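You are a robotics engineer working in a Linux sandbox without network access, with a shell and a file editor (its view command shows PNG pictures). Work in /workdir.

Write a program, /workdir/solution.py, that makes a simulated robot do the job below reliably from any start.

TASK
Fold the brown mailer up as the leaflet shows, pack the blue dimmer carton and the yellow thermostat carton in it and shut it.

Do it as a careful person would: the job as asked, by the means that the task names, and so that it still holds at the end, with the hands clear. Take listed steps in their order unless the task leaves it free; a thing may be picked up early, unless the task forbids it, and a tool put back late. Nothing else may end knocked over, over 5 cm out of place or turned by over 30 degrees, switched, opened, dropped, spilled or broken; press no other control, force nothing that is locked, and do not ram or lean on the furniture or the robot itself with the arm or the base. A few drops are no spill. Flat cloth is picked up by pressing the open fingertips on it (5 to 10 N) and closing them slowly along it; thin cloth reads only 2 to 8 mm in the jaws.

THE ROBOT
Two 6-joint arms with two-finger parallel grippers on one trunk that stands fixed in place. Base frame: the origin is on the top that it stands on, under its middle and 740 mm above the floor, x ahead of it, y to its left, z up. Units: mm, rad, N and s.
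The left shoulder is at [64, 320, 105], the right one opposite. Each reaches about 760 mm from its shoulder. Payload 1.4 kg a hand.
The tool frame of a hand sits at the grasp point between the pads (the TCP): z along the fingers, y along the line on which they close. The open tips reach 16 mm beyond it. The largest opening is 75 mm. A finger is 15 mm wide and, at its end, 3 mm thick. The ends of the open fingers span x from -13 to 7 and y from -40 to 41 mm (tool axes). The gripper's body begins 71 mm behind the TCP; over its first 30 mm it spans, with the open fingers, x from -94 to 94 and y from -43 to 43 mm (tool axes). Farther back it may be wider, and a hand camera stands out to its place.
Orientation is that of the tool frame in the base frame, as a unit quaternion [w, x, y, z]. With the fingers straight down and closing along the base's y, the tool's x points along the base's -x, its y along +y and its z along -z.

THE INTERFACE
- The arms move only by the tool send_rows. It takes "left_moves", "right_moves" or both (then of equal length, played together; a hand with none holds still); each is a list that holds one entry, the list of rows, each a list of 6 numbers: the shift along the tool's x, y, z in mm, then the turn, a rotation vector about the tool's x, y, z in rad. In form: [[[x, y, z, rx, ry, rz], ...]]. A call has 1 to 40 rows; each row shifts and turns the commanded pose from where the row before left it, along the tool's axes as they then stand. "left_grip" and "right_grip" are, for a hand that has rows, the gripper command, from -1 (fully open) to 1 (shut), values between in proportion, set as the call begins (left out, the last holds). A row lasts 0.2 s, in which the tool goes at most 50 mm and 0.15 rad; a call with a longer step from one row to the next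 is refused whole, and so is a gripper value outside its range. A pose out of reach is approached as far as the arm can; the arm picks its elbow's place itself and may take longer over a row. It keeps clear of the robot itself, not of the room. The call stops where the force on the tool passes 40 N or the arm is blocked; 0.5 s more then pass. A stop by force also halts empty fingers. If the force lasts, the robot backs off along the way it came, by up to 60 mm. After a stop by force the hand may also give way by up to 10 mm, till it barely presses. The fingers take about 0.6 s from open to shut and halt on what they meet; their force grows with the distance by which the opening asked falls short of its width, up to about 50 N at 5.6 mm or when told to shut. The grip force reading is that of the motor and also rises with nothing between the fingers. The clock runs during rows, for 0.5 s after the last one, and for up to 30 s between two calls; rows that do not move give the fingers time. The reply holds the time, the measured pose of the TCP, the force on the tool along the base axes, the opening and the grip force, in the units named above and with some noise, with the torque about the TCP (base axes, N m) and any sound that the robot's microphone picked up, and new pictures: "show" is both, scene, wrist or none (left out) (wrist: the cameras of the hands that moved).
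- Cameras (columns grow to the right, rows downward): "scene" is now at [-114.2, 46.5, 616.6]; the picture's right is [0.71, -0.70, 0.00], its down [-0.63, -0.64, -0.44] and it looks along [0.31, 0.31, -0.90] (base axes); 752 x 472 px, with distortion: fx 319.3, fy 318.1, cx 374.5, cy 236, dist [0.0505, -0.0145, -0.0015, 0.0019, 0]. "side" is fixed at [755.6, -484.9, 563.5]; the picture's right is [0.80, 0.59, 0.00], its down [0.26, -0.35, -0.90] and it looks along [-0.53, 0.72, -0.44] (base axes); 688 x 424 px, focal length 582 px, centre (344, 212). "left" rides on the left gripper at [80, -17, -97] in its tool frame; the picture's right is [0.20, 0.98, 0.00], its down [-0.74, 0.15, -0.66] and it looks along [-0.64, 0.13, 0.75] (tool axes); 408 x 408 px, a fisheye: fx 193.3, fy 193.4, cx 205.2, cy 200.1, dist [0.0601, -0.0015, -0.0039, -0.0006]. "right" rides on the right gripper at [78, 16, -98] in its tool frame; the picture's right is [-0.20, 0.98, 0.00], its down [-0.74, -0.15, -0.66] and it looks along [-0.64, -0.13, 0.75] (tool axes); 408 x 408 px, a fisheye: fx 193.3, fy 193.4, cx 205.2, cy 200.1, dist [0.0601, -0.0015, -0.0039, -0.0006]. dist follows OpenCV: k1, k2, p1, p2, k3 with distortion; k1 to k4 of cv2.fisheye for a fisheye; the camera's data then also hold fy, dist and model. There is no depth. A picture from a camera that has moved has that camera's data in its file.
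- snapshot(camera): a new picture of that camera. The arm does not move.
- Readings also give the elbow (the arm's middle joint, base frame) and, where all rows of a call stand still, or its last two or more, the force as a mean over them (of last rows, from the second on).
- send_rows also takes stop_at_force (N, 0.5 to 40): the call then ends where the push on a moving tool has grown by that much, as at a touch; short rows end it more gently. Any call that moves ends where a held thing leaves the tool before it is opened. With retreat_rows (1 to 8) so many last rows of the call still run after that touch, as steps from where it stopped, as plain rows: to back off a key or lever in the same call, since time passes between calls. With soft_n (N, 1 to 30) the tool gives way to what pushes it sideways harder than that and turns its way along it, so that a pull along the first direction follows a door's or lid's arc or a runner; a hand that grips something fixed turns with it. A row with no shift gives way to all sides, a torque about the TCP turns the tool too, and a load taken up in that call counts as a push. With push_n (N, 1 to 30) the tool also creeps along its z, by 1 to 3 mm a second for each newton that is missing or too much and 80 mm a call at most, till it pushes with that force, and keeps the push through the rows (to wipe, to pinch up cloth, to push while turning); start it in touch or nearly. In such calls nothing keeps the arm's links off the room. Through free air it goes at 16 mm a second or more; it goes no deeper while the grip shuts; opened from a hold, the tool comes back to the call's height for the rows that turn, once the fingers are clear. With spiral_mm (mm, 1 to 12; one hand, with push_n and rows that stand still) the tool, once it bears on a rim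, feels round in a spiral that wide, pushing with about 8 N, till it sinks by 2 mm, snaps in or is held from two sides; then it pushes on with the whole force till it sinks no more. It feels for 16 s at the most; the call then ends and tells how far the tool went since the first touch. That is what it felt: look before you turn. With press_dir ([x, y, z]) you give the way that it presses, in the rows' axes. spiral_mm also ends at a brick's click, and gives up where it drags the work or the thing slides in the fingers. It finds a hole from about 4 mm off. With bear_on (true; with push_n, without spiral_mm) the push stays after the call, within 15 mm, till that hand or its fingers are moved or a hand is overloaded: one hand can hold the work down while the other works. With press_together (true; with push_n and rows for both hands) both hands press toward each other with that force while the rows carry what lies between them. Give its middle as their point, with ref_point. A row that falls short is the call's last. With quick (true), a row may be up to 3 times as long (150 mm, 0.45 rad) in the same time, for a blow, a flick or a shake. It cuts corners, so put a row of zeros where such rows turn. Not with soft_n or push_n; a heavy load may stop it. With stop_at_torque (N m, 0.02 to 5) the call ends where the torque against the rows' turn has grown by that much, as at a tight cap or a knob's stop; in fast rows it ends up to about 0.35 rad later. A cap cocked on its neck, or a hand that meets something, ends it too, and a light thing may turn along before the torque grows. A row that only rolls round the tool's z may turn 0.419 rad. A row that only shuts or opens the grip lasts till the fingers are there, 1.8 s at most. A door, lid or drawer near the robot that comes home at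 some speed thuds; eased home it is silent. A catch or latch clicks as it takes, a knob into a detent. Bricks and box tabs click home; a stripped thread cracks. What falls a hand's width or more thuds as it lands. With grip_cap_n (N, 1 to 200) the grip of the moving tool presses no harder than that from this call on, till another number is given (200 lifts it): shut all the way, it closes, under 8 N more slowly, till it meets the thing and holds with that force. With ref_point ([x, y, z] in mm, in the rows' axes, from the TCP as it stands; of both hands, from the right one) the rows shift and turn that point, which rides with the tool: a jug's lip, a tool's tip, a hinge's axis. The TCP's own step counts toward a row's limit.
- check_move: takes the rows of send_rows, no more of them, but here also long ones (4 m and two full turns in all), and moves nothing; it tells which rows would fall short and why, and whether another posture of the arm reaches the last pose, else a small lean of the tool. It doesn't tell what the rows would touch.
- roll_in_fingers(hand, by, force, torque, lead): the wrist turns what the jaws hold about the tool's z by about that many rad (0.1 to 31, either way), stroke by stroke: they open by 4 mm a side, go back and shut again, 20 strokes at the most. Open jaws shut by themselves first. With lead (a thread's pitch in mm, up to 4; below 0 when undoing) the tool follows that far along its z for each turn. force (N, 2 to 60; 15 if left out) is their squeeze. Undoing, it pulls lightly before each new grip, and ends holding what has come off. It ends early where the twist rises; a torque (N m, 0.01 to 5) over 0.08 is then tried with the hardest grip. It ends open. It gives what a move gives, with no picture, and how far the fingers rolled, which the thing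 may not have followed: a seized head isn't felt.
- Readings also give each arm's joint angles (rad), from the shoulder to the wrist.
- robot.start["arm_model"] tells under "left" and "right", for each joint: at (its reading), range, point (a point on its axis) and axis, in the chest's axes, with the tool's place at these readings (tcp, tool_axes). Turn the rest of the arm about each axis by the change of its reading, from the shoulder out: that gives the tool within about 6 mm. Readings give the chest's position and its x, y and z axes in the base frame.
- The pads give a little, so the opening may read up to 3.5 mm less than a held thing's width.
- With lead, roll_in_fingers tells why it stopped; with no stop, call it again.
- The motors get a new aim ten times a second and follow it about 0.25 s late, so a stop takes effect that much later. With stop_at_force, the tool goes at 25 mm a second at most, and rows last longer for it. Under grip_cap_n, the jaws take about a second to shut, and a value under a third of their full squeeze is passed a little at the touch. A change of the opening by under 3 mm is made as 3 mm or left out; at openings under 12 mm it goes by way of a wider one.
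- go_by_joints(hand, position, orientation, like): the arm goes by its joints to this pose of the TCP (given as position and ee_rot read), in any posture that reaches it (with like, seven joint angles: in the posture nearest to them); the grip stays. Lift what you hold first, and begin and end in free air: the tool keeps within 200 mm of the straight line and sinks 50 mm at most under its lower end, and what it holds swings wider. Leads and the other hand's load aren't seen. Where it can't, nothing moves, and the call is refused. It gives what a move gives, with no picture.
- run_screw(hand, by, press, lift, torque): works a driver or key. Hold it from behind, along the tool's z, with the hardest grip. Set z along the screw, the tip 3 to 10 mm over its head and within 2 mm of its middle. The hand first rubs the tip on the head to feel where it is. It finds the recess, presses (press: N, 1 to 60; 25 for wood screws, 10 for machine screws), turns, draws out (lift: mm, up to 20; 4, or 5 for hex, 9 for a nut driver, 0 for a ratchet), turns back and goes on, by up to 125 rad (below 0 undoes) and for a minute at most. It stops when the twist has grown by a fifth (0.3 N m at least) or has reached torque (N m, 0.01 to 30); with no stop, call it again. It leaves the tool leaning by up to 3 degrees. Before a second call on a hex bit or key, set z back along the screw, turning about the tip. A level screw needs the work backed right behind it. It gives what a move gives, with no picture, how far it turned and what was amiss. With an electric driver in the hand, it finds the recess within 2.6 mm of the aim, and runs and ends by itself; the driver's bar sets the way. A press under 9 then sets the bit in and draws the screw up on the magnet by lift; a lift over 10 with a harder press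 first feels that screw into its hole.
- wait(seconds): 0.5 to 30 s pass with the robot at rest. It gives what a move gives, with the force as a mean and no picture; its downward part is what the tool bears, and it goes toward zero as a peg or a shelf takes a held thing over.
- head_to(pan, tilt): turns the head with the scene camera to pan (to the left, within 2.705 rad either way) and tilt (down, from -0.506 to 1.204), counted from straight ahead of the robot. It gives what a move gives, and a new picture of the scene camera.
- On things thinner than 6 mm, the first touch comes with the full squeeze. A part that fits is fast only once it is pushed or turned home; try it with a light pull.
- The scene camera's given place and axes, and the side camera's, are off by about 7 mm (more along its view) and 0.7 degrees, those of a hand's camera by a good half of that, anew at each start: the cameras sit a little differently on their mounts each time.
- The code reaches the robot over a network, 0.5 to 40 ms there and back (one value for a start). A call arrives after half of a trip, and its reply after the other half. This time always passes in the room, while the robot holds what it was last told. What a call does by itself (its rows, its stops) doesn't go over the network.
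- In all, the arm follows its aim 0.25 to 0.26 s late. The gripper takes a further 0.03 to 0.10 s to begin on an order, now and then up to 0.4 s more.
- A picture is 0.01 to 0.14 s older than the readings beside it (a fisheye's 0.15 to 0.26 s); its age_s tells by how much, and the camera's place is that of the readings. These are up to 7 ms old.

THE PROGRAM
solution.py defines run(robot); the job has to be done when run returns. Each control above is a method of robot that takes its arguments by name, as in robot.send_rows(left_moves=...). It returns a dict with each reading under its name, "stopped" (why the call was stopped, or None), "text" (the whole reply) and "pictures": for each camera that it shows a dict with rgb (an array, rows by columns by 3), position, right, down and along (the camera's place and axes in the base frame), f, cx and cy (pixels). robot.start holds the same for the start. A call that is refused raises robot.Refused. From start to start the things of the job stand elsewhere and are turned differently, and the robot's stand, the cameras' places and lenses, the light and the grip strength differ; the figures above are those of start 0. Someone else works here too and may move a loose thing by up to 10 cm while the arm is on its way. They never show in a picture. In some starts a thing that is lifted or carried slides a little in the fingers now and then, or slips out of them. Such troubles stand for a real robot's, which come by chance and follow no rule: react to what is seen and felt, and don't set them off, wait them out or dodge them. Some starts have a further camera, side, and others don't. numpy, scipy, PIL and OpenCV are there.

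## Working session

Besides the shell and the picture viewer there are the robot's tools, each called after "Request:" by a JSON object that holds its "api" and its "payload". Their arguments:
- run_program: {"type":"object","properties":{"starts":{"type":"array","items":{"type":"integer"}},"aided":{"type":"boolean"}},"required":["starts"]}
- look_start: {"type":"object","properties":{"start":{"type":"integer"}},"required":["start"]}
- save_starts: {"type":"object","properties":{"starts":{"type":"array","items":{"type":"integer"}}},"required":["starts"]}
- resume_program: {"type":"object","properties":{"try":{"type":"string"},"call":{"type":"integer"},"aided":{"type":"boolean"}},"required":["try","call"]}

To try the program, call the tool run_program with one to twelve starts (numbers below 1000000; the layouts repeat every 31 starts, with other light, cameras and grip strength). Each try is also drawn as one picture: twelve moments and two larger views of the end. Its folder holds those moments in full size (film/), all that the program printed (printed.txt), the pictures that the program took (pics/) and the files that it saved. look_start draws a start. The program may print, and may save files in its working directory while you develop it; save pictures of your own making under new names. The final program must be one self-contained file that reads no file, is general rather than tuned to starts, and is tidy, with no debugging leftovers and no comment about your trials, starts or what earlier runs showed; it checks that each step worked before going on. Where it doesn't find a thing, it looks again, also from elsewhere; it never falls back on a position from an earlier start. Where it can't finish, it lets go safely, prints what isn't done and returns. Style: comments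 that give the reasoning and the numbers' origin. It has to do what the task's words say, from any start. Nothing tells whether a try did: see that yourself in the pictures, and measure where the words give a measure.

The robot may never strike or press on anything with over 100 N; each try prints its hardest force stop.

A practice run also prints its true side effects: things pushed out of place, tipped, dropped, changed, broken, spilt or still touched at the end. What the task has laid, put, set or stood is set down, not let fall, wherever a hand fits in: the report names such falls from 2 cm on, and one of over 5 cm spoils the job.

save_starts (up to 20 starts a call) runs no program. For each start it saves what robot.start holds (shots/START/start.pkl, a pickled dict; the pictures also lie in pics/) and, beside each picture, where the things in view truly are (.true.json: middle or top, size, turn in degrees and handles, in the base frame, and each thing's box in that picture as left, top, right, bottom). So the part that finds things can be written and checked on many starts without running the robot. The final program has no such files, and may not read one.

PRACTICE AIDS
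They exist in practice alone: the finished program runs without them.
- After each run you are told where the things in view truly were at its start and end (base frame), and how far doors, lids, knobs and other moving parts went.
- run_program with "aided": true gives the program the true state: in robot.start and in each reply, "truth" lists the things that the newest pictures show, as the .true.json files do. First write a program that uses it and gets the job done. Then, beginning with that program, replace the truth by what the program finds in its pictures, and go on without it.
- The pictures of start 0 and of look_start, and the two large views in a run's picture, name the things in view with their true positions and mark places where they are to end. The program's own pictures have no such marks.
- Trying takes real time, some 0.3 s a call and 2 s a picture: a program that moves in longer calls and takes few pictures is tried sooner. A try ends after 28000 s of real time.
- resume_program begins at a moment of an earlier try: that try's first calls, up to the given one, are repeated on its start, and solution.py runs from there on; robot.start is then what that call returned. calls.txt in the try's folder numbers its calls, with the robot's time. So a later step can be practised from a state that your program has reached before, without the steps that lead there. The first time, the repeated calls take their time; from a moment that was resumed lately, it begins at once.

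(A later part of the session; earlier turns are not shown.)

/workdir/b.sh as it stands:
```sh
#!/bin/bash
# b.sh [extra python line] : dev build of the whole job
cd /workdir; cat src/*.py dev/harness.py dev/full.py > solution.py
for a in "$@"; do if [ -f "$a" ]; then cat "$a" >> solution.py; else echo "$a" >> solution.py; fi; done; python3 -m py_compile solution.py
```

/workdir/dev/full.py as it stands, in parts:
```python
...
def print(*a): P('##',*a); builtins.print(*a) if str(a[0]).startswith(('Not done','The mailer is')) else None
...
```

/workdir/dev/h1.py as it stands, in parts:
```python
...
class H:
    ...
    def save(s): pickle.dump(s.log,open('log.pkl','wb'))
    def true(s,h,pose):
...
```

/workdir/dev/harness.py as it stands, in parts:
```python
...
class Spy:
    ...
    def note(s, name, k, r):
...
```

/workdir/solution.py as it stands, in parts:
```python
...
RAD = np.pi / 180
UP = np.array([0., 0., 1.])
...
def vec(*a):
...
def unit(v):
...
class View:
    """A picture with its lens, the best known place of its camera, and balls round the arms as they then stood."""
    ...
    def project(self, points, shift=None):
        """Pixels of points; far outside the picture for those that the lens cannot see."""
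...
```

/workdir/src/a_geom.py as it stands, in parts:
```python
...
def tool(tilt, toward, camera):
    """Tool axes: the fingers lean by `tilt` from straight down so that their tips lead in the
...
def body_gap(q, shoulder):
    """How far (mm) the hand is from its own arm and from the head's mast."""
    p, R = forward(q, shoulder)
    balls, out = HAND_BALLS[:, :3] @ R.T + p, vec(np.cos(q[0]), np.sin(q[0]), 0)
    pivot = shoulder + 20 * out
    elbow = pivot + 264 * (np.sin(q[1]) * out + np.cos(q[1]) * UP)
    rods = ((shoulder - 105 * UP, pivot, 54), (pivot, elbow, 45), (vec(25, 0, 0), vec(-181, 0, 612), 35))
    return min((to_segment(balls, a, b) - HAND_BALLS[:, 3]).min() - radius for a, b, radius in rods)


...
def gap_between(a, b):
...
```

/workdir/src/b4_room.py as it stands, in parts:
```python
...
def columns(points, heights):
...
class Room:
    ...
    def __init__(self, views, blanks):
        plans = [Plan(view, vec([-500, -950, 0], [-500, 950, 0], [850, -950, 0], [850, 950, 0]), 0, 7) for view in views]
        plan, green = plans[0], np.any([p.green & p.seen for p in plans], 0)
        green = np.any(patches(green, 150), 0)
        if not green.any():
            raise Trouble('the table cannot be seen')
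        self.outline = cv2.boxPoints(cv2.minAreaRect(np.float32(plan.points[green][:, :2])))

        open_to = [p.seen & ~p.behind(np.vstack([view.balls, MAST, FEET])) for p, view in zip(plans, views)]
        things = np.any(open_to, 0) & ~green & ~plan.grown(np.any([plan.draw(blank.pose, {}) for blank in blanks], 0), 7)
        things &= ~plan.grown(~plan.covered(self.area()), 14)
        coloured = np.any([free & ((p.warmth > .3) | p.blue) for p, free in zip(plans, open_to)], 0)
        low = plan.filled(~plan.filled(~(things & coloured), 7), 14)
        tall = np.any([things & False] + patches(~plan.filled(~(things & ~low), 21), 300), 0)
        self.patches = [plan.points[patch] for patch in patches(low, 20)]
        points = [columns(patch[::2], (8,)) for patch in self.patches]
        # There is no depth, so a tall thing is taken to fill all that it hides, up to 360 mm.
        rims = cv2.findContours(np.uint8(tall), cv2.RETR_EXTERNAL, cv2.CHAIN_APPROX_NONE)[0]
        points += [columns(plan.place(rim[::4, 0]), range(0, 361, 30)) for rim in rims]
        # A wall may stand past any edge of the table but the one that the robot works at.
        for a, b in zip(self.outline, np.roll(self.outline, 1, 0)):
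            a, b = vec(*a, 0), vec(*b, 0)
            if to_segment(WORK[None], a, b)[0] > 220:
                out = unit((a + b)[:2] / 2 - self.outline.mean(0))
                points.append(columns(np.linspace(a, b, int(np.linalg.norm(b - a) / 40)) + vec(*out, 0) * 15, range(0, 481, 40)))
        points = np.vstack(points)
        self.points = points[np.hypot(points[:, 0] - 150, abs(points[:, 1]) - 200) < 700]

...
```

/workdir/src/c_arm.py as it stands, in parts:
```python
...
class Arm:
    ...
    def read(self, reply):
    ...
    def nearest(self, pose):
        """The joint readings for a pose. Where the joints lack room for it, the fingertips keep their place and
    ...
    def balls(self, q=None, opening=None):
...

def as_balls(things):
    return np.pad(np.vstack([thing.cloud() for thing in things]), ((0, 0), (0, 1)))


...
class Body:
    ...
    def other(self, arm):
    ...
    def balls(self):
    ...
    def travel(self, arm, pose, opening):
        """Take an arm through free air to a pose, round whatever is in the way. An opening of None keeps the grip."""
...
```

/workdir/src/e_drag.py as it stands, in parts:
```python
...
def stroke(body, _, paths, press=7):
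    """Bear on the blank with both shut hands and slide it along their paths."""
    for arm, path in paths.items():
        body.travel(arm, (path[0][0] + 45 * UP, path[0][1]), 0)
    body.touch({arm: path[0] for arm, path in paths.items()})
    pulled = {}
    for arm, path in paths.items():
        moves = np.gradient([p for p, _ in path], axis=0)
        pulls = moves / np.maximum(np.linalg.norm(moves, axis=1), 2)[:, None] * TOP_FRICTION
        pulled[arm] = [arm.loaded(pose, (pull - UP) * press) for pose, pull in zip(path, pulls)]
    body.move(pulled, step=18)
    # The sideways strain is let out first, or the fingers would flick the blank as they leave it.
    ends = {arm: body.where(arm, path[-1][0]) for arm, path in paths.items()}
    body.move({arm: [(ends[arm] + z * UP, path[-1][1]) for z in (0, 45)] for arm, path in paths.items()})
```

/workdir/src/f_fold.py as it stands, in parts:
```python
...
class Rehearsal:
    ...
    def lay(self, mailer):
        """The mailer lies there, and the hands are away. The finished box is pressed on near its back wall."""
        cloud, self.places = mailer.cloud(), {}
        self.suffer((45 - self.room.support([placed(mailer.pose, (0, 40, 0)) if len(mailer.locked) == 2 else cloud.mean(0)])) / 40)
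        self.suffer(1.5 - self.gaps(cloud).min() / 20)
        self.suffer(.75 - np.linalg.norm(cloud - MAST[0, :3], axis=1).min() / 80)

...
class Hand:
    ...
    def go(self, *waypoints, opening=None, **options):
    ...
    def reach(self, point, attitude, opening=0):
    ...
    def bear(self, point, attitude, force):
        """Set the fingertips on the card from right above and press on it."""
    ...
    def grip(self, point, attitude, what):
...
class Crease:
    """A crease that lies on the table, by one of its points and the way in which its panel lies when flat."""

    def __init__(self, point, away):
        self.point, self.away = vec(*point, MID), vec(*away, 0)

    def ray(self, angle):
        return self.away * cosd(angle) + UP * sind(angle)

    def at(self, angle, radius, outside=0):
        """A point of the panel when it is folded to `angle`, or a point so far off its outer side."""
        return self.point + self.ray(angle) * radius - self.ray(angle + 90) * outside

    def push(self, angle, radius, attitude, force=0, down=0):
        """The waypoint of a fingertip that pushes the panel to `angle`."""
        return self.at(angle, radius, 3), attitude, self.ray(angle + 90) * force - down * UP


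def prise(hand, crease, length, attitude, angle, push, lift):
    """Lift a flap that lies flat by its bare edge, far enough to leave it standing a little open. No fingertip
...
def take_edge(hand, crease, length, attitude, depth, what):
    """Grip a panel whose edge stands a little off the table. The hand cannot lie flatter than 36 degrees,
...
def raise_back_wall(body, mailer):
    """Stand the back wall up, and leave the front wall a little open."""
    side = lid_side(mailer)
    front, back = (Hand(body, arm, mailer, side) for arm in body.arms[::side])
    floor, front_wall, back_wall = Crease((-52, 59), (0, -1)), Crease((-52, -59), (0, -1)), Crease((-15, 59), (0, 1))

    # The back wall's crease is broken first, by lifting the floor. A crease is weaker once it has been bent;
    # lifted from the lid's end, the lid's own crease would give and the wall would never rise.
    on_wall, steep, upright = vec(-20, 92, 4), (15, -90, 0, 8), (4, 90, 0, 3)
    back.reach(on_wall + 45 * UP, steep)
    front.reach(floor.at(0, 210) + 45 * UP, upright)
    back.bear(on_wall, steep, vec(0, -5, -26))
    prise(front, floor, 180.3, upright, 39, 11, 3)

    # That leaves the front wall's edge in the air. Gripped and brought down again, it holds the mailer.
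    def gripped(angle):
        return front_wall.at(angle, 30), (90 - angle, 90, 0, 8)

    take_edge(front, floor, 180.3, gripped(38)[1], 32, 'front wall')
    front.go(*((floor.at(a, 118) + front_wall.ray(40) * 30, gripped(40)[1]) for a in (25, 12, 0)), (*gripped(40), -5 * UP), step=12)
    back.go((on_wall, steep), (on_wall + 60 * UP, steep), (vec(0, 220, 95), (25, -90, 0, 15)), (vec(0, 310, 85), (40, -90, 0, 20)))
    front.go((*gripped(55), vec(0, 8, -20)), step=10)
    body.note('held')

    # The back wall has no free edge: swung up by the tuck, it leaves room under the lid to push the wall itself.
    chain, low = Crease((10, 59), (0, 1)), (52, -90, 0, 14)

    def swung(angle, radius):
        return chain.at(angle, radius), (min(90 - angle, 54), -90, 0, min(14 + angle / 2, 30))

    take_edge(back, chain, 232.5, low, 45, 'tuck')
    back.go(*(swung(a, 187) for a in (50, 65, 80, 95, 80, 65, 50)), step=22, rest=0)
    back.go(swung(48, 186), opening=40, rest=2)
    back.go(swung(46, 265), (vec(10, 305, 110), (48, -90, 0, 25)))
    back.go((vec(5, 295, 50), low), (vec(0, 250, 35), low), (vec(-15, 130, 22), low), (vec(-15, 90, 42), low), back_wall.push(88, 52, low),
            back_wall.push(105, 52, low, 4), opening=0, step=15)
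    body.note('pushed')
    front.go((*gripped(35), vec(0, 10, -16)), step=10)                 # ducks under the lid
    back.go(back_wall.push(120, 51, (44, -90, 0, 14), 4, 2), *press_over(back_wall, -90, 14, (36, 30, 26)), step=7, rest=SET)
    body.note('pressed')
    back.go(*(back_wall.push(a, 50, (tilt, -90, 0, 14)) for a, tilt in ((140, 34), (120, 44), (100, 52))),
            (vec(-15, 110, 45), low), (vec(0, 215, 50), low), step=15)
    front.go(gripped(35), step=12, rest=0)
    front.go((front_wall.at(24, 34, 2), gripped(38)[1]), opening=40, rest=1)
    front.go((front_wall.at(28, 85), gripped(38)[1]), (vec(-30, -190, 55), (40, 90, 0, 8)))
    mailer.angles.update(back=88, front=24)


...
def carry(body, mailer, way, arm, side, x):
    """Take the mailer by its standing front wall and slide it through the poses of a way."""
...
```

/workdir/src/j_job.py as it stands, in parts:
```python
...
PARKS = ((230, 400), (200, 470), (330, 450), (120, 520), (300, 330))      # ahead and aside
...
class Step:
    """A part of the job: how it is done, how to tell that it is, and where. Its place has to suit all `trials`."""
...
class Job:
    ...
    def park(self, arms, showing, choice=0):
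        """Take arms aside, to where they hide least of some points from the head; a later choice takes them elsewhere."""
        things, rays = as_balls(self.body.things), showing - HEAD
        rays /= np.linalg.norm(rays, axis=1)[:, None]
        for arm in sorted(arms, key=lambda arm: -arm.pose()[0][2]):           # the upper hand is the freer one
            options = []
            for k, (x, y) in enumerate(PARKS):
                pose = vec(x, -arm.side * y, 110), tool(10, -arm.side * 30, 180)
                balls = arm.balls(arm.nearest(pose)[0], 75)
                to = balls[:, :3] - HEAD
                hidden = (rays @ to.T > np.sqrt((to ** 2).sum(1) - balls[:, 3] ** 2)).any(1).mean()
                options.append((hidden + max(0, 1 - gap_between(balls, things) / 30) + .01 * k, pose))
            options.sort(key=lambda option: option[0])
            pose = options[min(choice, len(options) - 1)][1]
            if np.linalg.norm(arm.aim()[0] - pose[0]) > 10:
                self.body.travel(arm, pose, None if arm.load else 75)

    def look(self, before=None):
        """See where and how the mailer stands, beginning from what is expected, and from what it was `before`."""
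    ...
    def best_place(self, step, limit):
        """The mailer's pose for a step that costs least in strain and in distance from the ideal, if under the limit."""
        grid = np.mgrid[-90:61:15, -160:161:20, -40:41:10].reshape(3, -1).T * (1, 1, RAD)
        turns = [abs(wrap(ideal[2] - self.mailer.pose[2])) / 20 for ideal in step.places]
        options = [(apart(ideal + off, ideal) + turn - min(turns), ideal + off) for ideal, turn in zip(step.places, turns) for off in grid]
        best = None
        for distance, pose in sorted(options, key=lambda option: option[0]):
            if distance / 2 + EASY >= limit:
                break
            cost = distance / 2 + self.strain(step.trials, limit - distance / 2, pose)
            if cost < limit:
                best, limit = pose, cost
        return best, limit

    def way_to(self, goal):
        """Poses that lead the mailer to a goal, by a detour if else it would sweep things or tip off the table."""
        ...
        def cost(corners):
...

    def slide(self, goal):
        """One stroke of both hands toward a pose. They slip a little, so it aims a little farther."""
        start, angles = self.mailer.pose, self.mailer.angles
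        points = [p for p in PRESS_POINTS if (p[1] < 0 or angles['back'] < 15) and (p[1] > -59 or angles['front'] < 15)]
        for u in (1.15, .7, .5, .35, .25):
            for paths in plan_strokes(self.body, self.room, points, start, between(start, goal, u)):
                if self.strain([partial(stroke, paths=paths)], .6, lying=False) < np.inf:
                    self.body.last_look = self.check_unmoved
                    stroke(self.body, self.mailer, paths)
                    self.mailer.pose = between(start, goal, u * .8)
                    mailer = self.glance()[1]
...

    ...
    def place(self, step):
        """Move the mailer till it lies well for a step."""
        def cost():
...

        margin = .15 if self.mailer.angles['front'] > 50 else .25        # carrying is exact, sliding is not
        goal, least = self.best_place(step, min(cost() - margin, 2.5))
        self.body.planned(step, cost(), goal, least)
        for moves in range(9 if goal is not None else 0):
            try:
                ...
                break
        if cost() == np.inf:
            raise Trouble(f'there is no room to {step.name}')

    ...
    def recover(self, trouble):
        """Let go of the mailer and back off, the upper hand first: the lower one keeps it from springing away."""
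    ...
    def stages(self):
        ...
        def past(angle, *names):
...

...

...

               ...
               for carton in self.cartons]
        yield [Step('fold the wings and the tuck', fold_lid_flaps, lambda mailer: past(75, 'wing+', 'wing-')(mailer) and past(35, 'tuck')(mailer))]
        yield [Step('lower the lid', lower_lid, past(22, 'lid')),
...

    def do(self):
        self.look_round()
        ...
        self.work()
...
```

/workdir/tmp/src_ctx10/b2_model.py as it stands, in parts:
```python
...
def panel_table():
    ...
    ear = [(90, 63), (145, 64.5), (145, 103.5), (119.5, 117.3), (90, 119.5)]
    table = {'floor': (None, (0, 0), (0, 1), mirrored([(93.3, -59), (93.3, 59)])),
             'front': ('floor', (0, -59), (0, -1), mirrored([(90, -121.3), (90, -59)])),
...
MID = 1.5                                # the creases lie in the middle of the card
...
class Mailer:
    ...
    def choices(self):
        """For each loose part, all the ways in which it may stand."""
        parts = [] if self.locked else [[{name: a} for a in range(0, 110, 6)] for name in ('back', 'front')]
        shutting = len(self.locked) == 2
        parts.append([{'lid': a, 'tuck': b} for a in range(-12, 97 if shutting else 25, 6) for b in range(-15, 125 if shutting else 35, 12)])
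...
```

```bash
cd /workdir; cat tmp/r1.py; cat tmp/dry.py | head -80; ls shots/2/pics shots/22/pics shots/15/pics; python3 -c "
from PIL import Image
ims=[Image.open(f'shots/{s}/pics/000_scene.png').convert('RGB') for s in (2,22,15)]
W=sum(i.width for i in ims[:2]); o=Image.new('RGB',(W,ims[0].height*2))
for k,i in enumerate(ims): o.paste(i,((k%2)*ims[0].width,(k//2)*ims[0].height))
o.save('tmp/s.png')"
```

```text
import sys,pickle;sys.path.insert(0,'/workdir')
from solution import *
import builtins;print=builtins.print
import json,time
from multiprocessing import Pool
def one(s):
    st=pickle.load(open(f'../shots/{s}/start.pkl','rb')); T={t['name']:t for t in json.load(open(f'../shots/{s}/pics/000_scene.true.json'))['things']}
    balls=np.vstack([Arm(n,st).balls() for n in('left','right')]); v=View(st['pictures']['scene'],balls); t0=time.time()
    M=find_blank([v]); m=T['brown mailer']; e=M.pose-vec(*m['centre'][:2],m['yaw']*RAD); line=f'{s} blank {e[:2]} {wrap(e[2])/RAD:.1f}'
    room=Room([v],[M]); C=[Carton('blue','dimmer',(50,75,22),27),Carton('yellow','thermostat',(42,62,18),-35)]
    for c in C:
        ok=c.find(v,room.area(),room,M); t=T[c.name]
        line+=f" {c.colour} {(c.pose[:2]-t['centre'][:2]).round()} {wrap(2*(c.pose[2]-t['yaw']*RAD))/2/RAD:.0f} w{c.size[0]:.0f} f{c.foot} " if ok else f" {c.colour} NO {getattr(c,'misfit',0):.2f}"
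    res=5.5; xs=np.arange(750,-450,-res); ys=np.arange(880,-700,-res); G=np.stack(list(np.meshgrid(xs,ys,indexing='ij'))+[np.zeros((len(xs),len(ys)))],-1)
    px=lambda p:(int((880-p[1])/res),int((750-p[0])/res)); uv=v.project(G).astype(np.float32); im=cv2.remap(np.uint8(np.clip(v.smooth[...,::-1],0,255)),uv[...,0],uv[...,1],1)
    cv2.polylines(im,[np.int32([px(p) for p in room.outline])],True,(255,255,0))
    for p in room.points: cv2.circle(im,px(p),1 if p[2]>20 else 0,(0,0,255) if p[2]>20 else (255,0,255),-1)
    cv2.putText(im,str(s),(5,20),0,.7,(0,255,255),2)
    return line+f' {time.time()-t0:.1f}s n{len(room.points)}',im
if __name__=='__main__':
    with Pool(2) as p: R=p.map(one,range(31))
    for l,_ in R: print(l)
    ims=[i for _,i in R]; ims+=[ims[0]*0]*4; cv2.imwrite('s.png',np.vstack([np.hstack(ims[i:i+7]) for i in range(0,35,7)]))
# dry run of the whole job against an ideal robot with mocked vision. dry.py START...
import sys,pickle,json,os,io,numpy as np,time
sys.path.insert(0,'/workdir'); os.makedirs('/workdir/tmp/dry',exist_ok=True); os.chdir('/workdir/tmp/dry')
import solution as S
from scipy.spatial.transform import Rotation as Rot
class Fake:
    class Refused(Exception): pass
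    def __init__(s,st):
        s.start=pickle.load(open(f'../../shots/{st}/start.pkl','rb')); s.T={t['name']:t for t in json.load(open(f'../../shots/{st}/pics/000_scene.true.json'))['things']}
        s.cur=dict(s.start); s.cur['stopped']=None; s.cur['text']=''
    def send_rows(s,**k):
        for h in('left','right'):
            if h+'_moves' in k:
                p=np.array(s.cur[h+'_position'],float);R=S.from_quat(s.cur[h+'_ee_rot']); assert len(k[h+'_moves'][0])<=40; n=len(k[h+'_moves'][0])
                if h+'_grip' in k: s.cur[h+'_gripper_width']=37.5*(1-k[h+'_grip'])
                for r in k[h+'_moves'][0]:
                    assert np.linalg.norm(r[:3])<=50 and np.linalg.norm(r[3:])<=.15,r
                    p=p+R@r[:3];R=R@S.rot(r[3:])
                q=Rot.from_matrix(R).as_quat(); s.cur[h+'_position']=list(p); s.cur[h+'_ee_rot']=[q[3],*q[:3]]
        s.cur['t']+=.2*n+.5
        return dict(s.cur,heard='click')
    def __getattr__(s,n): return lambda **k:dict(s.cur)
class Sg:
    def doubt(s,m): return 0,1
S.see_mailer=lambda v,g,o:(g[0].copy(),Sg()); S.follow_mailer=lambda v,m,o:(m.copy(),Sg())
def enter(s,pose,view,shots):
    s.poses.append(pose); s.looks+=[(a,) for a,v in shots.items() for _ in v]; return pose
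S.Survey.enter=enter; S.Body.seen=S.Body.surveyed=S.Body.carton_seen=lambda *a:None
_l=S.Arm.loaded
S.Body.holds=lambda *a,**k:True
_mv=S.Body.move
_st=S.stroke
def stroke(b,m,paths):
    _st(b,m,paths)
    if not b.rehearses: S.P('   stroke from',(m.pose*[1,1,1/S.RAD]).round())
S.stroke=stroke
_c=S.carry
def carry(b,m,**k):
    _c(b,m,**k)
    if not b.rehearses: S.P('   carry to',(m.pose*[1,1,1/S.RAD]).round(),k['arm'].name,k['side'],k['x'])
S.carry=carry
S.Body.where=lambda b,a,e:e
_View=S.View
def head_view(b,pan=0):
    if not hasattr(b,'v0'): b.v0=_View(b.robot.start['pictures']['scene'],b.balls())
    return b.v0
S.Body.head_view=head_view; S.Body.hand_view=lambda b,a:None
_suf=S.Rehearsal.suffer
def suffer(s,x):
    if x>s.strain:
        f=sys._getframe(1); l=f.f_locals; g=f.f_back
        while g.f_code.co_name in('go','reach','travel','touch','follow','bear','grip','together'): g=g.f_back
        S.WHY=(round(float(x),2),f.f_code.co_name,open(S.__file__).read().split('\n')[f.f_lineno-1].strip()[12:34] if os.environ.get('W') else '',l['arm'].name if 'arm' in l else '',g.f_code.co_name,g.f_lineno,str(l['pose'][0].round()) if 'pose' in l else '')
    _suf(s,x)
if os.environ.get('W'):
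    S.Rehearsal.suffer=suffer; _pl=S.Body.planned
    def planned(b,step,cost,goal,least):
        c=b.robot.job.strain(step.trials,9,goal); _pl(b,step,cost,goal,least)
        if c>.3: S.P('      why',S.WHY)
        if goal is not None:
            c=b.robot.job.strain(step.trials,9,step.places[0])
            if c>.3: S.P('      ideal',S.WHY)
    S.Body.planned=planned
_mar=S.cv2.minAreaRect
def one(st):
    F=Fake(st); S._OUT=io.StringIO(); S.pickle=type('p',(),{'dump':staticmethod(lambda *a:None)}); S.open=lambda *a:None
    def find(c,view,area,room,m):
        if c.pose is None: t=F.T[c.name]; c.pose=S.vec(*t['centre'][:2],(t['yaw']+90)*S.RAD); c.foot=8
        return True
    S.Carton.find=find
    S.cv2.minAreaRect=(lambda p:_mar(np.vstack([p,np.float32([[200,p[:,1].max()-1280]])]))) if F.start['head pan, tilt'][0]>.3 and st not in(2,22,15) else _mar
    S.run(F); return f'######## {st}\n'+S._OUT.getvalue()
if __name__=='__main__':
    from multiprocessing import Pool
    with Pool(2) as p:
        for t in p.imap(one,[int(a) for a in sys.argv[1:]]):
            L=[l for l in t.split('\n') if l and (os.environ.get('V') or not (l.startswith('==') and l.endswith('#1')) and not ('plan' in l and '->' not in l and float(l.split('here ')[1].split()[0])<.5))]
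            print('\n'.join(L),flush=True)
shots/15/pics:
000_left.json
000_left.png
000_left.true.json
000_right.json
000_right.png
000_right.true.json
000_scene.json
000_scene.png
000_scene.true.json
000_side.json
000_side.png
000_side.true.json

shots/2/pics:
000_left.json
000_left.png
000_left.true.json
000_right.json
000_right.png
000_right.true.json
000_scene.json
000_scene.png
000_scene.true.json
000_side.json
000_side.png
000_side.true.json

shots/22/pics:
000_left.json
000_left.png
000_left.true.json
000_right.json
000_right.png
000_right.true.json
000_scene.json
000_scene.png
000_scene.true.json
000_side.json
000_side.png
000_side.true.json
```

View /workdir/tmp/s.png

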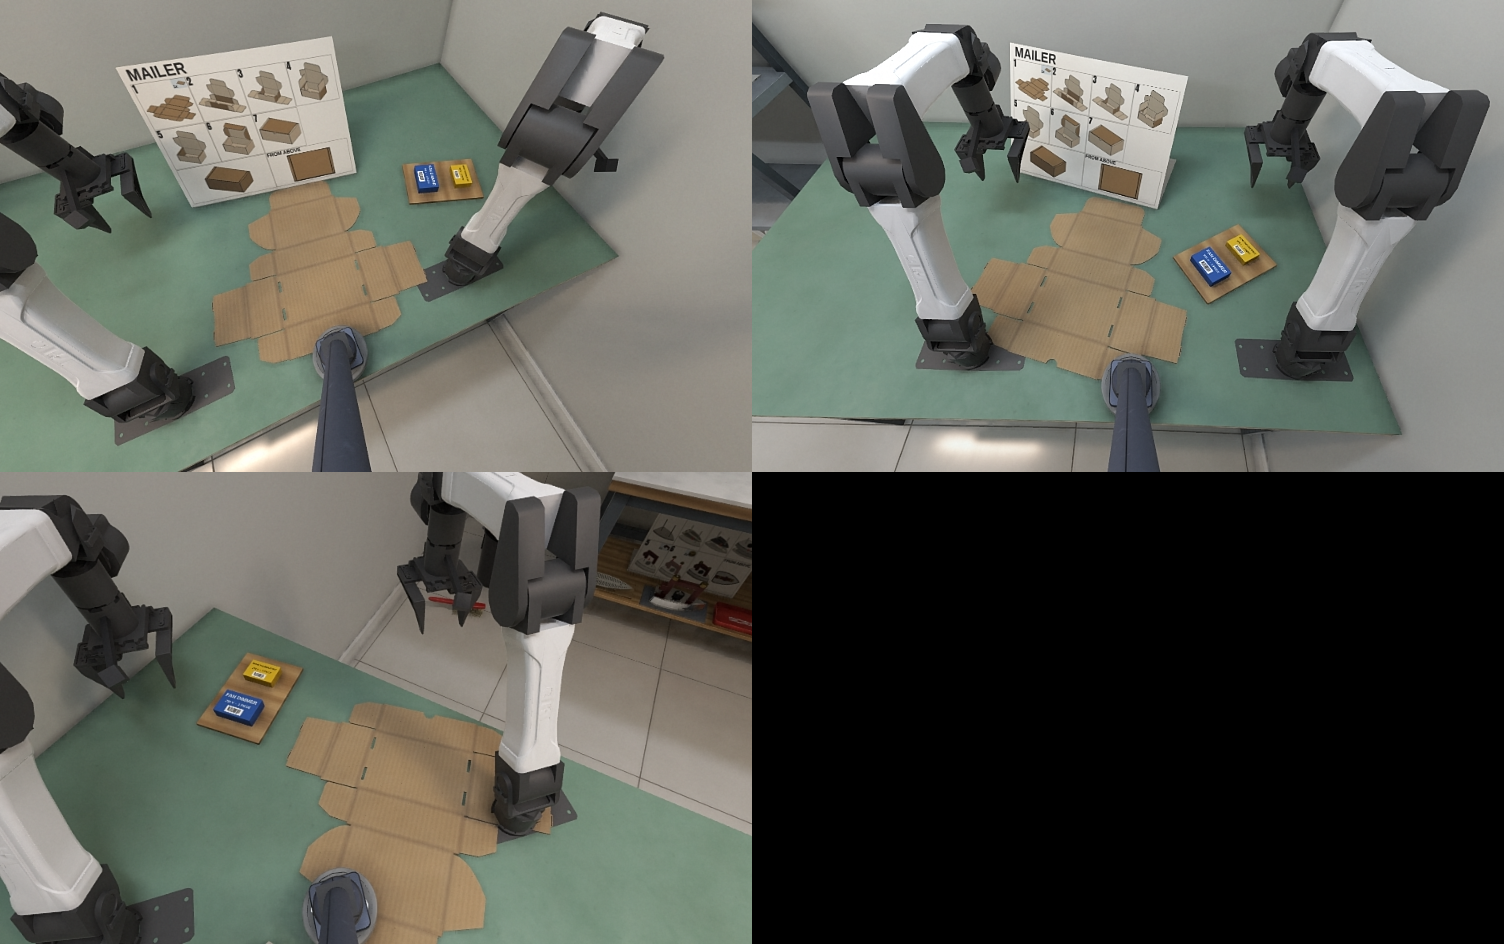

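```bash
cd /workdir; ./b.sh; export OMP_NUM_THREADS=1 OPENBLAS_NUM_THREADS=1; time (W=1 python3 tmp/dry.py 2 22 15 | grep -v "^The mailer" | uniq -c | cut -c5-170 | head -70); for s in 2 22 15; do python3 -c "
import json
for t in json.load(open('shots/$s/pics/000_scene.true.json'))['things']:
    if 'mailer ' not in t['name']: print($s,t['name'],t.get('centre'),t.get('size'),t.get('yaw'),t.get('tilt'))"; done
```

```text
  1 ######## 2
  1 wall 00:12:59
  1    plan raise the back wall: here inf -> [285.  15. -16.] 1.35 cpu11
  1       why (1.35, 'lay', '1.5 - self.gaps(cloud)', '', 'strain', 1971, '')
  1       ideal (2.46, 'move', '1 - (self.gaps(balls[:', 'right', 'raise_back_wall', 1429, '[314. -62.  51.]')
  1    stroke from [139.  -7. 263.]
  1    stroke from [144.  -2. 301.]
  1    stroke from [273.  13. 341.]
  1    plan raise the back wall: here 1.32 cpu20
  1       why (1.32, 'lay', '1.5 - self.gaps(cloud)', '', 'strain', 1971, '')
  1    plan raise the front wall: here 1.32 -> [210. 115. -16.] 0.61 cpu21
  1       ideal (1.36, 'lay', '1.5 - self.gaps(cloud)', '', 'strain', 1971, '')
  9 ## the hands cannot slide the blank
  1    plan fold the right ears in: here inf -> [ 310.  140. -120.] 0.92 cpu35
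  1       why (0.31, 'move', 'lean / (12 * RAD))', 'right', 'fold_ears', 1533, '[150.  36.  35.]')
  1       ideal (2.49, 'move', '1 - (self.gaps(balls[:', 'right', 'fold_ears', 1533, '[ 245. -178.   50.]')
  1    carry to [310. 140. 240.] left -1 45
  1    plan fold the left ears in: here inf -> [ 340.  120. -100.] 0.83 cpu42
  1       why (0.43, 'move', 'lean / (12 * RAD))', 'left', 'fold_ears', 1533, '[455. 272.  35.]')
  1       ideal (2.75, 'move', '1 - (self.gaps(balls[:', 'left', 'fold_ears', 1533, '[245. 178.  50.]')
  1    carry to [340. 120. 260.] left -1 45
  1    plan crease the right side wall: here 0.96 -> [280.  40. -90.] 0.41 cpu43
  1       ideal (1.33, 'move', '1 - (self.gaps(balls[:', 'right', 'prise', 1355, '[ 290. -163.   50.]')
  1    carry to [280.  40. 270.] left -1 45
  1    plan fold the wings and the tuck: here inf -> [ 355.  100. -100.] 2.26 cpu59
  1       why (1.88, 'move', '1 - (self.gaps(balls[:', 'right', 'take_wing', 1705, '[397. -13. 120.]')
  1       ideal (2.7, 'move', '1 - (self.gaps(balls[:', 'left', 'fold_wings', 1736, '[305. 150. 135.]')
  9    carry to [355. 100. 260.] left -1 45
  1 ## there is no room to fold the wings and the tuck
  1 ## Not done: fold the wings and the tuck; lower the lid; tuck the lid in; press the lid shut
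  1 calls 366 t 788.2000000000002 cpu 60 00:14:02
  1 ######## 22
  1 wall 00:12:59
  1    plan raise the back wall: here inf -> [270.  45. 196.] 1.33 cpu11
  1       why (1.17, 'lay', '1.5 - self.gaps(cloud)', '', 'strain', 1971, '')
  1       ideal (2.37, 'move', '1 - (self.gaps(balls[:', 'right', 'take_edge', 1370, '[ 356. -299.   30.]')
  9 ## the hands cannot slide the blank
  1 ## there is no room to raise the back wall
  1 ## Not done: find the mailer
  1 calls 10 t 30.000000000000004 cpu 28 00:13:28
  1 ######## 15
  1 wall 00:13:28
  1 ## the left hand has no way to [230. 400. 110.]
  1 ## Not done: find the mailer
  1 calls 1 t 2.3 cpu 1 00:13:30
  2 Not done: find the mailer
  1 Not done: fold the wings and the tuck; lower the lid; tuck the lid in; press the lid shut
2 brown mailer [145.0, -9.0, 2.0] [186.0, 118.0, 3.0] -97.0 0
2 blue dimmer carton [310.0, -353.0, 19.0] [75.0, 50.0, 22.0] 162.0 0
2 yellow thermostat carton [282.0, -438.0, 17.0] [62.0, 42.0, 18.0] 162.0 0
2 order board [297.0, -394.0, 4.0] [130.0, 190.0, 8.0] 162.0 0
2 left module board [338.0, 262.0, -217.0] [270.0, 170.0, 6.0] -90.0 0
2 white switch module [288.0, 378.0, -200.0] [22.0, 45.0, 28.0] -90.0 0
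22 brown mailer [154.0, 117.0, 2.0] [186.0, 118.0, 3.0] -105.0 0
22 blue dimmer carton [244.0, -169.0, 19.0] [75.0, 50.0, 22.0] -150.0 0
22 yellow thermostat carton [290.0, -246.0, 17.0] [62.0, 42.0, 18.0] -150.0 0
22 order board [266.0, -206.0, 4.0] [130.0, 190.0, 8.0] -150.0 0
15 brown mailer [178.0, -177.0, 2.0] [186.0, 118.0, 3.0] 59.0 0
15 blue dimmer carton [385.0, 104.0, 19.0] [75.0, 50.0, 22.0] -125.0 0
15 yellow thermostat carton [458.0, 52.0, 17.0] [62.0, 42.0, 18.0] -125.0 0
15 order board [420.0, 79.0, 4.0] [130.0, 190.0, 8.0] -125.0 0
real	1m3.053s
user	1m29.859s
sys	0m0.712s
```

```bash
cd /workdir/tmp; sed -e 's/res=5.5;/res=2.6;/; s/np.arange(750,-450,-res)/np.arange(900,-300,-res)/; s/750-p\[0\]/900-p[0]/; s/range(31))/(2,22,15,3))/; s/ims+=.*/cv2.imwrite("s.png",np.vstack([np.hstack(ims[:2]),np.hstack(ims[2:])]))/' r1.py > r2.py; sed -i 's/    cv2.putText/    for x in range(0,900,100): cv2.putText(im,str(x),px((x,870)),0,.35,(255,255,255),1); cv2.line(im,px((x,30)),px((x,-30)),(255,255,255))\n    cv2.putText/' r2.py; python3 r2.py; python3 -c "
import json
for s in (2,22):
  print([t['name'] for t in json.load(open(f'../shots/{s}/pics/000_side.true.json'))['things'] if 'mailer' not in t['name']])"
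```

```text
2 blank [-5.7  1.5] 0.5 blue [-7.  1.] 85 w50 f8  yellow [-6. -1.] 90 w42 f8  0.4s n2581
22 blank [8.9 2.4] 0.5 blue [10.  1.] -88 w50 f8  yellow [12.  1.] -88 w42 f8  0.5s n2205
15 blank [-4.2  3.2] 0.2 blue [-4.  4.] 84 w50 f8  yellow [-5.  4.] 89 w42 f8  0.4s n944
3 blank [-3.6 -2. ] 0.0 blue [-6. -0.] 89 w50 f8  yellow [-5.  1.] 90 w42 f8  0.4s n1082
['blue dimmer carton', 'yellow thermostat carton', 'order board', 'left module board', 'white switch module']
['blue dimmer carton', 'yellow thermostat carton', 'order board']
```

View /workdir/tmp/s.png

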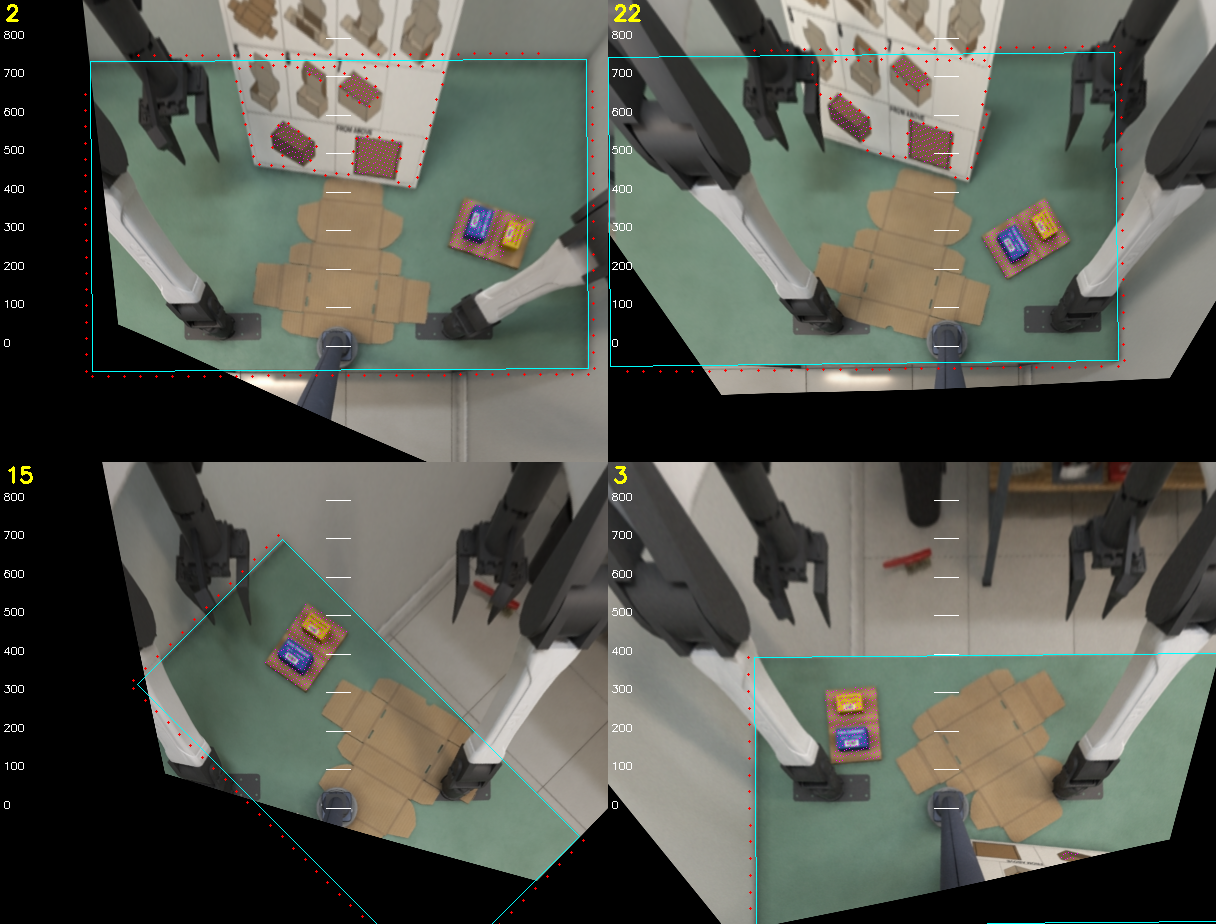

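```bash
cd /workdir/tmp; cat > q.py <<'E'
import sys,pickle;sys.path.insert(0,'/workdir')
from solution import *
import builtins;print=builtins.print
for s,c in ((2,[(192,206),(355,172),(117,67),(331,37)]),(22,[(1013-752,180),(1158-752,208),(1010-752,43),(1188-752,76)])):
    st=pickle.load(open(f'../shots/{s}/start.pkl','rb')); v=View(st['pictures']['scene'])
    def P(x): # foot a, b, lean, length, z0
        a,b=vec(x[0],x[1],0),vec(x[2],x[3],0); n=np.cross(UP,unit(b-a)); up=(n*np.sin(x[4])+UP*np.cos(x[4]))*x[5]
        return np.array([a,b,a+up,b+up])
    f=least_squares(lambda x:(v.project(P(x))-c).ravel(),[470,200,410,-200,.3,300]); print(s,f.x[:4],f.x[4]/RAD,f.x[5],np.linalg.norm(f.x[:2]-f.x[2:4]),f.fun, P(f.x)[2])
E
python3 q.py; python3 -c "
from PIL import Image
a=Image.open('../shots/2/pics/000_side.png').convert('RGB'); b=Image.open('../shots/22/pics/000_side.png').convert('RGB'); o=Image.new('RGB',(a.width*2,a.height)); o.paste(a,(0,0)); o.paste(b,(a.width,0)); o.save('s.png')"
```

```text
2 [ 474.7  218.1  413.6 -197.5] 29.945039565864526 300.73179104110426 420.04088734735984 [ 0. -0.  0.  0. -0. -0. -0.  0.] [623.2 196.3 260.6]
22 [522.9 333.8 421.4 -61.6] 30.328267435626664 309.0602136113297 408.2492881135885 [ 0.4 -2.5  0.7  2.6 -0.2  2.3 -0.7 -2.3] [674.1 295.  266.8]
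```

View /workdir/tmp/s.png

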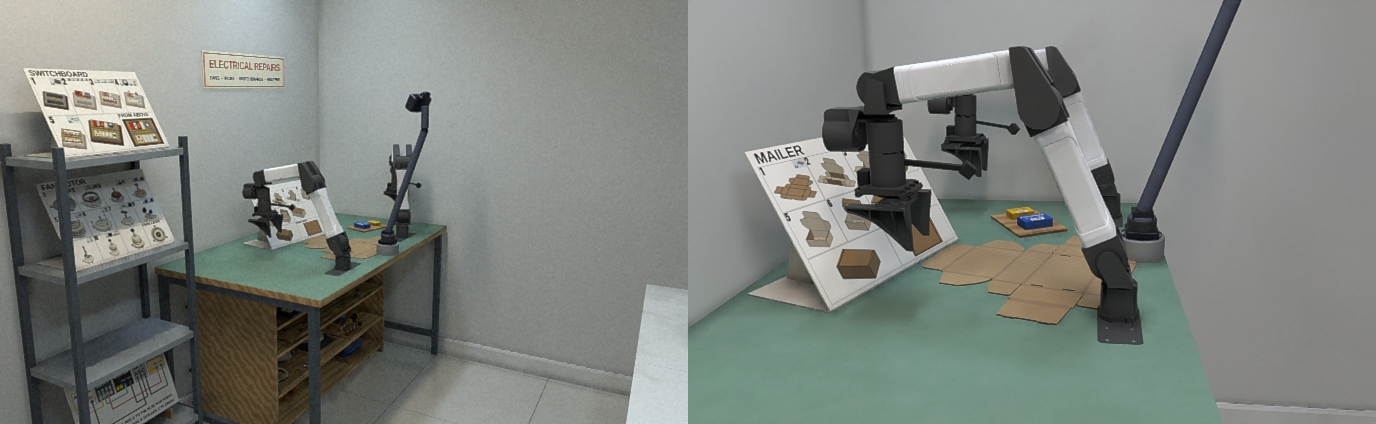

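```bash
cd /workdir; cat > tmp/ed.py <<'E'
def sub(f,a,b,n=1):
    f='/workdir/src/'+f; s=open(f).read(); assert a in s,(f,a); open(f,'w').write(s.replace(a,b,n))
def between(f,a,b,new):
    f='/workdir/src/'+f; s=open(f).read(); i=s.index(a); j=s.index(b,i) if b else len(s); open(f,'w').write(s[:i]+new+s[j:])
E
python3 - <<'E'
import sys; sys.path.insert(0,'/workdir/tmp')
from ed import *
sub('b4_room.py','''        # There is no depth, so a tall thing is taken to fill all that it hides, up to 360 mm.
        rims = cv2.findContours(np.uint8(tall), cv2.RETR_EXTERNAL, cv2.CHAIN_APPROX_NONE)[0]
        points += [columns(plan.place(rim[::4, 0]), range(0, 361, 30)) for rim in rims]
''','''        # There is no depth, so the leaflet is taken to fill all that it hides. Its stand is 260 mm high and leans back by 30 degrees.
        for rim in cv2.findContours(np.uint8(tall), cv2.RETR_EXTERNAL, cv2.CHAIN_APPROX_NONE)[0]:
            foot = plan.place(rim[::3, 0])
            points += [foot + z * (UP + .5 * unit(foot.mean(0))) for z in range(0, 271, 30)]
''')
sub('j_job.py','np.mgrid[-90:61:15, -160:161:20, -40:41:10]','np.mgrid[-90:61:15, -240:241:20, -40:41:10]')
sub('a_geom.py','(vec(25, 0, 0), vec(-181, 0, 612), 35))','(vec(25, 0, 0), vec(-181, 0, 612), 50))')
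# strokes: order of the hands
sub('e_drag.py','''    for arm, path in paths.items():
        body.travel(arm, (path[0][0] + 45 * UP, path[0][1]), 0)
''','''    above = {arm: (path[0][0] + 45 * UP, path[0][1]) for arm, path in paths.items()}
    gaps = {arm: gap_between(arm.balls(arm.nearest(pose)[0], 0), body.other(arm).balls()) for arm, pose in above.items()}
    first = max(gaps, key=gaps.get)
    if gaps[first] < 25 and not body.rehearses:            # each stands where the other has to go
        body.travel(body.other(first), parked(body.other(first), 300, 330), 0)
    for arm in (first, body.other(first)):
        body.travel(arm, above[arm], 0)
''')
sub('c_arm.py','def as_balls(things):','''def parked(arm, ahead, aside):
    return vec(ahead, -arm.side * aside, 110), tool(10, -arm.side * 30, 180)


def as_balls(things):''')
sub('j_job.py','''            for k, (x, y) in enumerate(PARKS):
                pose = vec(x, -arm.side * y, 110), tool(10, -arm.side * 30, 180)
''','''            for k, place in enumerate(PARKS):
                pose = parked(arm, *place)
''')
sub('j_job.py','''    def slide(self, goal):
        """One stroke of both hands toward a pose. They slip a little, so it aims a little farther."""''','''    def slide(self, goal, failures):
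        """One stroke of both hands toward a pose. They slip a little, so it aims a little farther; after a failure, less far."""''')
sub('j_job.py',"for u in (1.15, .7, .5, .35, .25):","for u in (1.15, .7, .5, .35, .25, .15)[failures:]:")
between('j_job.py','        for moves in range(9 if goal','        if cost() == np.inf','''        failures = 0
        for moves in range(9 if goal is not None else 0):
            try:
                way = self.way_to(goal)
                self.carry(way) if self.mailer.angles['front'] > 50 else self.slide(way[0], failures)
            except Trouble as trouble:
                failures += 1
                self.recover(trouble)
                self.look()
            if cost() < least + margin + .03 * moves or failures > 3:
                break
''')
sub('j_job.py','''        margin = .15 if self.mailer.angles['front'] > 50 else .25        # carrying is exact, sliding is not
''','''        if self.mailer.angles['lid'] > 22:                               # a lowered lid leaves no wall to take it by
            return
        margin = .15 if self.mailer.angles['front'] > 50 else .25        # carrying is exact, sliding is not
''')
between('j_job.py',"        yield [Step('fold the wings and the tuck'","    def do(self)",'''        shutting = [lower_lid, tuck_in, press_shut]
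        yield [Step('fold the wings and the tuck', fold_lid_flaps, lambda mailer: past(75, 'wing+', 'wing-')(mailer) and past(35, 'tuck')(mailer),
                    trials=[fold_lid_flaps, *shutting])]
        # Left to itself the lid springs back to under 55 degrees; only a tuck that is inside the front wall holds it lower.
        yield [Step('lower the lid', lower_lid, past(22, 'lid'), trials=shutting),
               Step('tuck the lid in', tuck_in, past(60, 'lid')), Step('press the lid shut', press_shut, past(84, 'lid'))]

''')
sub('f_fold.py','''The finished box is pressed on near its back wall."""''','''The finished box is pressed on near its back wall,
        and work on its lid pushes it back by up to 25 mm."""''')
sub('f_fold.py',"(0, 40, 0)) if len","(0, 62, 0)) if len")
# the floor's tilt, and second tries at the back wall
sub('b2_model.py',"table = {'floor': (None, (0, 0), (0, 1),","table = {'floor': (None, (0, 59), (0, -1),")
sub('b2_model.py','''        parts = [] if self.locked else [[{name: a} for a in range(0, 110, 6)] for name in ('back', 'front')]
''','''        parts = [] if self.locked else [[{name: a, 'floor': 0} for a in range(0, 110, 6)] for name in ('back', 'front')]
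        if not self.locked and self.angles['back'] < 62:               # the lid may outweigh the floor and tip it up
            parts.append([{'floor': a, 'back': a, 'front': b} for a in range(0, 45, 4) for b in range(0, 61, 10)])
''')
between('f_fold.py',"    on_wall, steep, upright = vec(-20, 92, 4)","    body.note('held')",'''    on_wall, steep, upright = vec(-20, 92, 4), (15, -90, 0, 8), (4, 90, 0, 3)
    tilt, slope = mailer.angles['floor'], mailer.angles['floor'] + mailer.angles['front']

    def gripped(angle, tilt=0, radius=30):
        return floor.at(tilt, 118) + front_wall.ray(angle) * radius, (90 - angle, 90, 0, 8)

    def lower(tilt):
        front.go(*(gripped(40, tilt * u) for u in (.66, .33, 0)), (*gripped(40), -5 * UP), step=12)

    # That leaves the front wall's edge in the air. Gripped and brought down again, it holds the mailer.
    waiting = [(vec(0, 220, 150), (25, -90, 0, 15)), (vec(0, 310, 110), (40, -90, 0, 20))]
    if slope < 18:
        back.reach(on_wall + 45 * UP, steep)
        front.reach(floor.at(0, 210) + 45 * UP, upright)
        back.bear(on_wall, steep, vec(0, -5, -26))
        prise(front, floor, 180.3, upright, 39, 11, 3)
        take_edge(front, floor, 180.3, gripped(38)[1], 32, 'front wall')
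        lower(38)
        back.go((on_wall, steep), (on_wall + 60 * UP, steep), *waiting)
    else:                                                              # an earlier try has got that far
        back.reach(*waiting[1])
        front.reach(gripped(slope, tilt, 95)[0], gripped(max(slope, 38))[1], 50)
        if slope < 38:
            take_edge(front, Crease(floor.at(tilt, 118)[:2], (0, -1), floor.at(tilt, 118)[2]), 62.3, gripped(38)[1], 32, 'front wall')
        else:
            front.go((gripped(slope, tilt)[0] - 25 * front_wall.ray(slope + 90), gripped(slope)[1]), step=15)
            front.grip(*gripped(slope, tilt), 'front wall')
        lower(tilt)
    front.go((*gripped(55), vec(0, 8, -20)), step=10)
''')
sub('f_fold.py','''    """A crease that lies on the table, by one of its points and the way in which its panel lies when flat."""

    def __init__(self, point, away):
        self.point, self.away = vec(*point, MID), vec(*away, 0)''','''    """A level crease, by one of its points and the way in which its panel lies when flat."""

    def __init__(self, point, away, height=MID):
        self.point, self.away = vec(*point, height), vec(*away, 0)''')
sub('f_fold.py',"    mailer.angles.update(back=88, front=24)","    mailer.angles.update(floor=0, back=88, front=24)")
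E
grep -n "def raise_back_wall" -A62 src/f_fold.py | tail -26; grep -n "def place" -A4 src/b3_see.py; ./b.sh; time (W=1 python3 tmp/dry.py 2 22 | grep -v "^The mailer\|ideal" | uniq -c | cut -c5-170 | head -70)
```

```text
233-    body.note('held')
234-
235-    # The back wall has no free edge: swung up by the tuck, it leaves room under the lid to push the wall itself.
236-    chain, low = Crease((10, 59), (0, 1)), (52, -90, 0, 14)
237-
238-    def swung(angle, radius):
239-        return chain.at(angle, radius), (min(90 - angle, 54), -90, 0, min(14 + angle / 2, 30))
240-
241-    take_edge(back, chain, 232.5, low, 45, 'tuck')
242-    back.go(*(swung(a, 187) for a in (50, 65, 80, 95, 80, 65, 50)), step=22, rest=0)
243-    back.go(swung(48, 186), opening=40, rest=2)
244-    back.go(swung(46, 265), (vec(10, 305, 110), (48, -90, 0, 25)))
245-    back.go((vec(5, 295, 50), low), (vec(0, 250, 35), low), (vec(-15, 130, 22), low), (vec(-15, 90, 42), low), back_wall.push(88, 52, low),
246-            back_wall.push(105, 52, low, 4), opening=0, step=15)
247-    body.note('pushed')
248-    front.go((*gripped(35), vec(0, 10, -16)), step=10)                 # ducks under the lid
249-    back.go(back_wall.push(120, 51, (44, -90, 0, 14), 4, 2), *press_over(back_wall, -90, 14, (36, 30, 26)), step=7, rest=SET)
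250-    body.note('pressed')
251-    back.go(*(back_wall.push(a, 50, (tilt, -90, 0, 14)) for a, tilt in ((140, 34), (120, 44), (100, 52))),
252-            (vec(-15, 110, 45), low), (vec(0, 215, 50), low), step=15)
253-    front.go(gripped(35), step=12, rest=0)
254-    front.go((front_wall.at(24, 34, 2), gripped(38)[1]), opening=40, rest=1)
255-    front.go((front_wall.at(28, 85), gripped(38)[1]), (vec(-30, -190, 55), (40, 90, 0, 8)))
256-    mailer.angles.update(floor=0, back=88, front=24)
257-
258-
42:    def place(self, cells):
43-        return ((np.asarray(cells) + self.corner) * self.cell) @ self.axes[:, :2].T + self.height * UP
44-
45-    def covered(self, *clouds):
46-        """The cells behind convex things, each given by points that span it."""
  1 ######## 2
  1 wall 00:15:52
  1    plan raise the back wall: here inf -> [255. -45. -16.] 1.34 cpu15
  1       why (1.17, 'lay', '1.5 - self.gaps(cloud)', '', 'strain', 1999, '')
  1    stroke from [139.  -7. 263.]
  1    stroke from [130.  26. 301.]
  1    stroke from [189. -40. 341.]
  1    plan raise the back wall: here 1.39 cpu25
  1       why (1.21, 'lay', '1.5 - self.gaps(cloud)', '', 'strain', 1999, '')
  1    plan raise the front wall: here 1.39 -> [195. 115. -16.] 0.64 cpu27
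  4 ## the hands cannot slide the blank
  1    plan fold the right ears in: here inf -> [205.  80. -90.] 0.71 cpu34
  1       why (0.41, 'move', '1 - (self.gaps(balls[:', 'right', 'fold_ears', 1556, '[165. -95.  65.]')
  1    carry to [205.  80. 270.] left -1 0
  1    plan fold the left ears in: here inf -> [ 340.  120. -100.] 0.83 cpu42
  1       why (0.43, 'move', 'lean / (12 * RAD))', 'left', 'fold_ears', 1561, '[455. 272.  35.]')
  1    carry to [340. 120. 260.] left -1 45
  1    plan crease the right side wall: here 0.96 -> [295.  20. -90.] 0.35 cpu44
  1    carry to [295.  20. 270.] left -1 45
  1    plan fold the wings and the tuck: here inf -> [340.  20. -90.] 2.15 cpu66
  1       why (2.03, 'move', '1 - (self.gaps(balls[:', 'left', 'fold_wings', 1764, '[337. 146. 140.]')
  9    carry to [340.  20. 270.] left -1 45
  1 ## there is no room to fold the wings and the tuck
  1 ## Not done: fold the wings and the tuck; lower the lid; tuck the lid in; press the lid shut
  1 calls 368 t 805.8 cpu 68 00:17:00
  1 ######## 22
  1 wall 00:15:52
  1    plan raise the back wall: here inf -> [255.  65. 196.] 1.39 cpu16
  1       why (1.17, 'lay', '1.5 - self.gaps(cloud)', '', 'strain', 1999, '')
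  1    stroke from [163. 119. 256.]
  4 ## the hands cannot slide the blank
  1 ## there is no room to raise the back wall
  1 ## Not done: find the mailer
  1 calls 25 t 62.100000000000016 cpu 25 00:16:17
  1 Not done: find the mailer
  1 Not done: fold the wings and the tuck; lower the lid; tuck the lid in; press the lid shut
real	1m9.294s
user	1m32.532s
sys	0m0.896s
```

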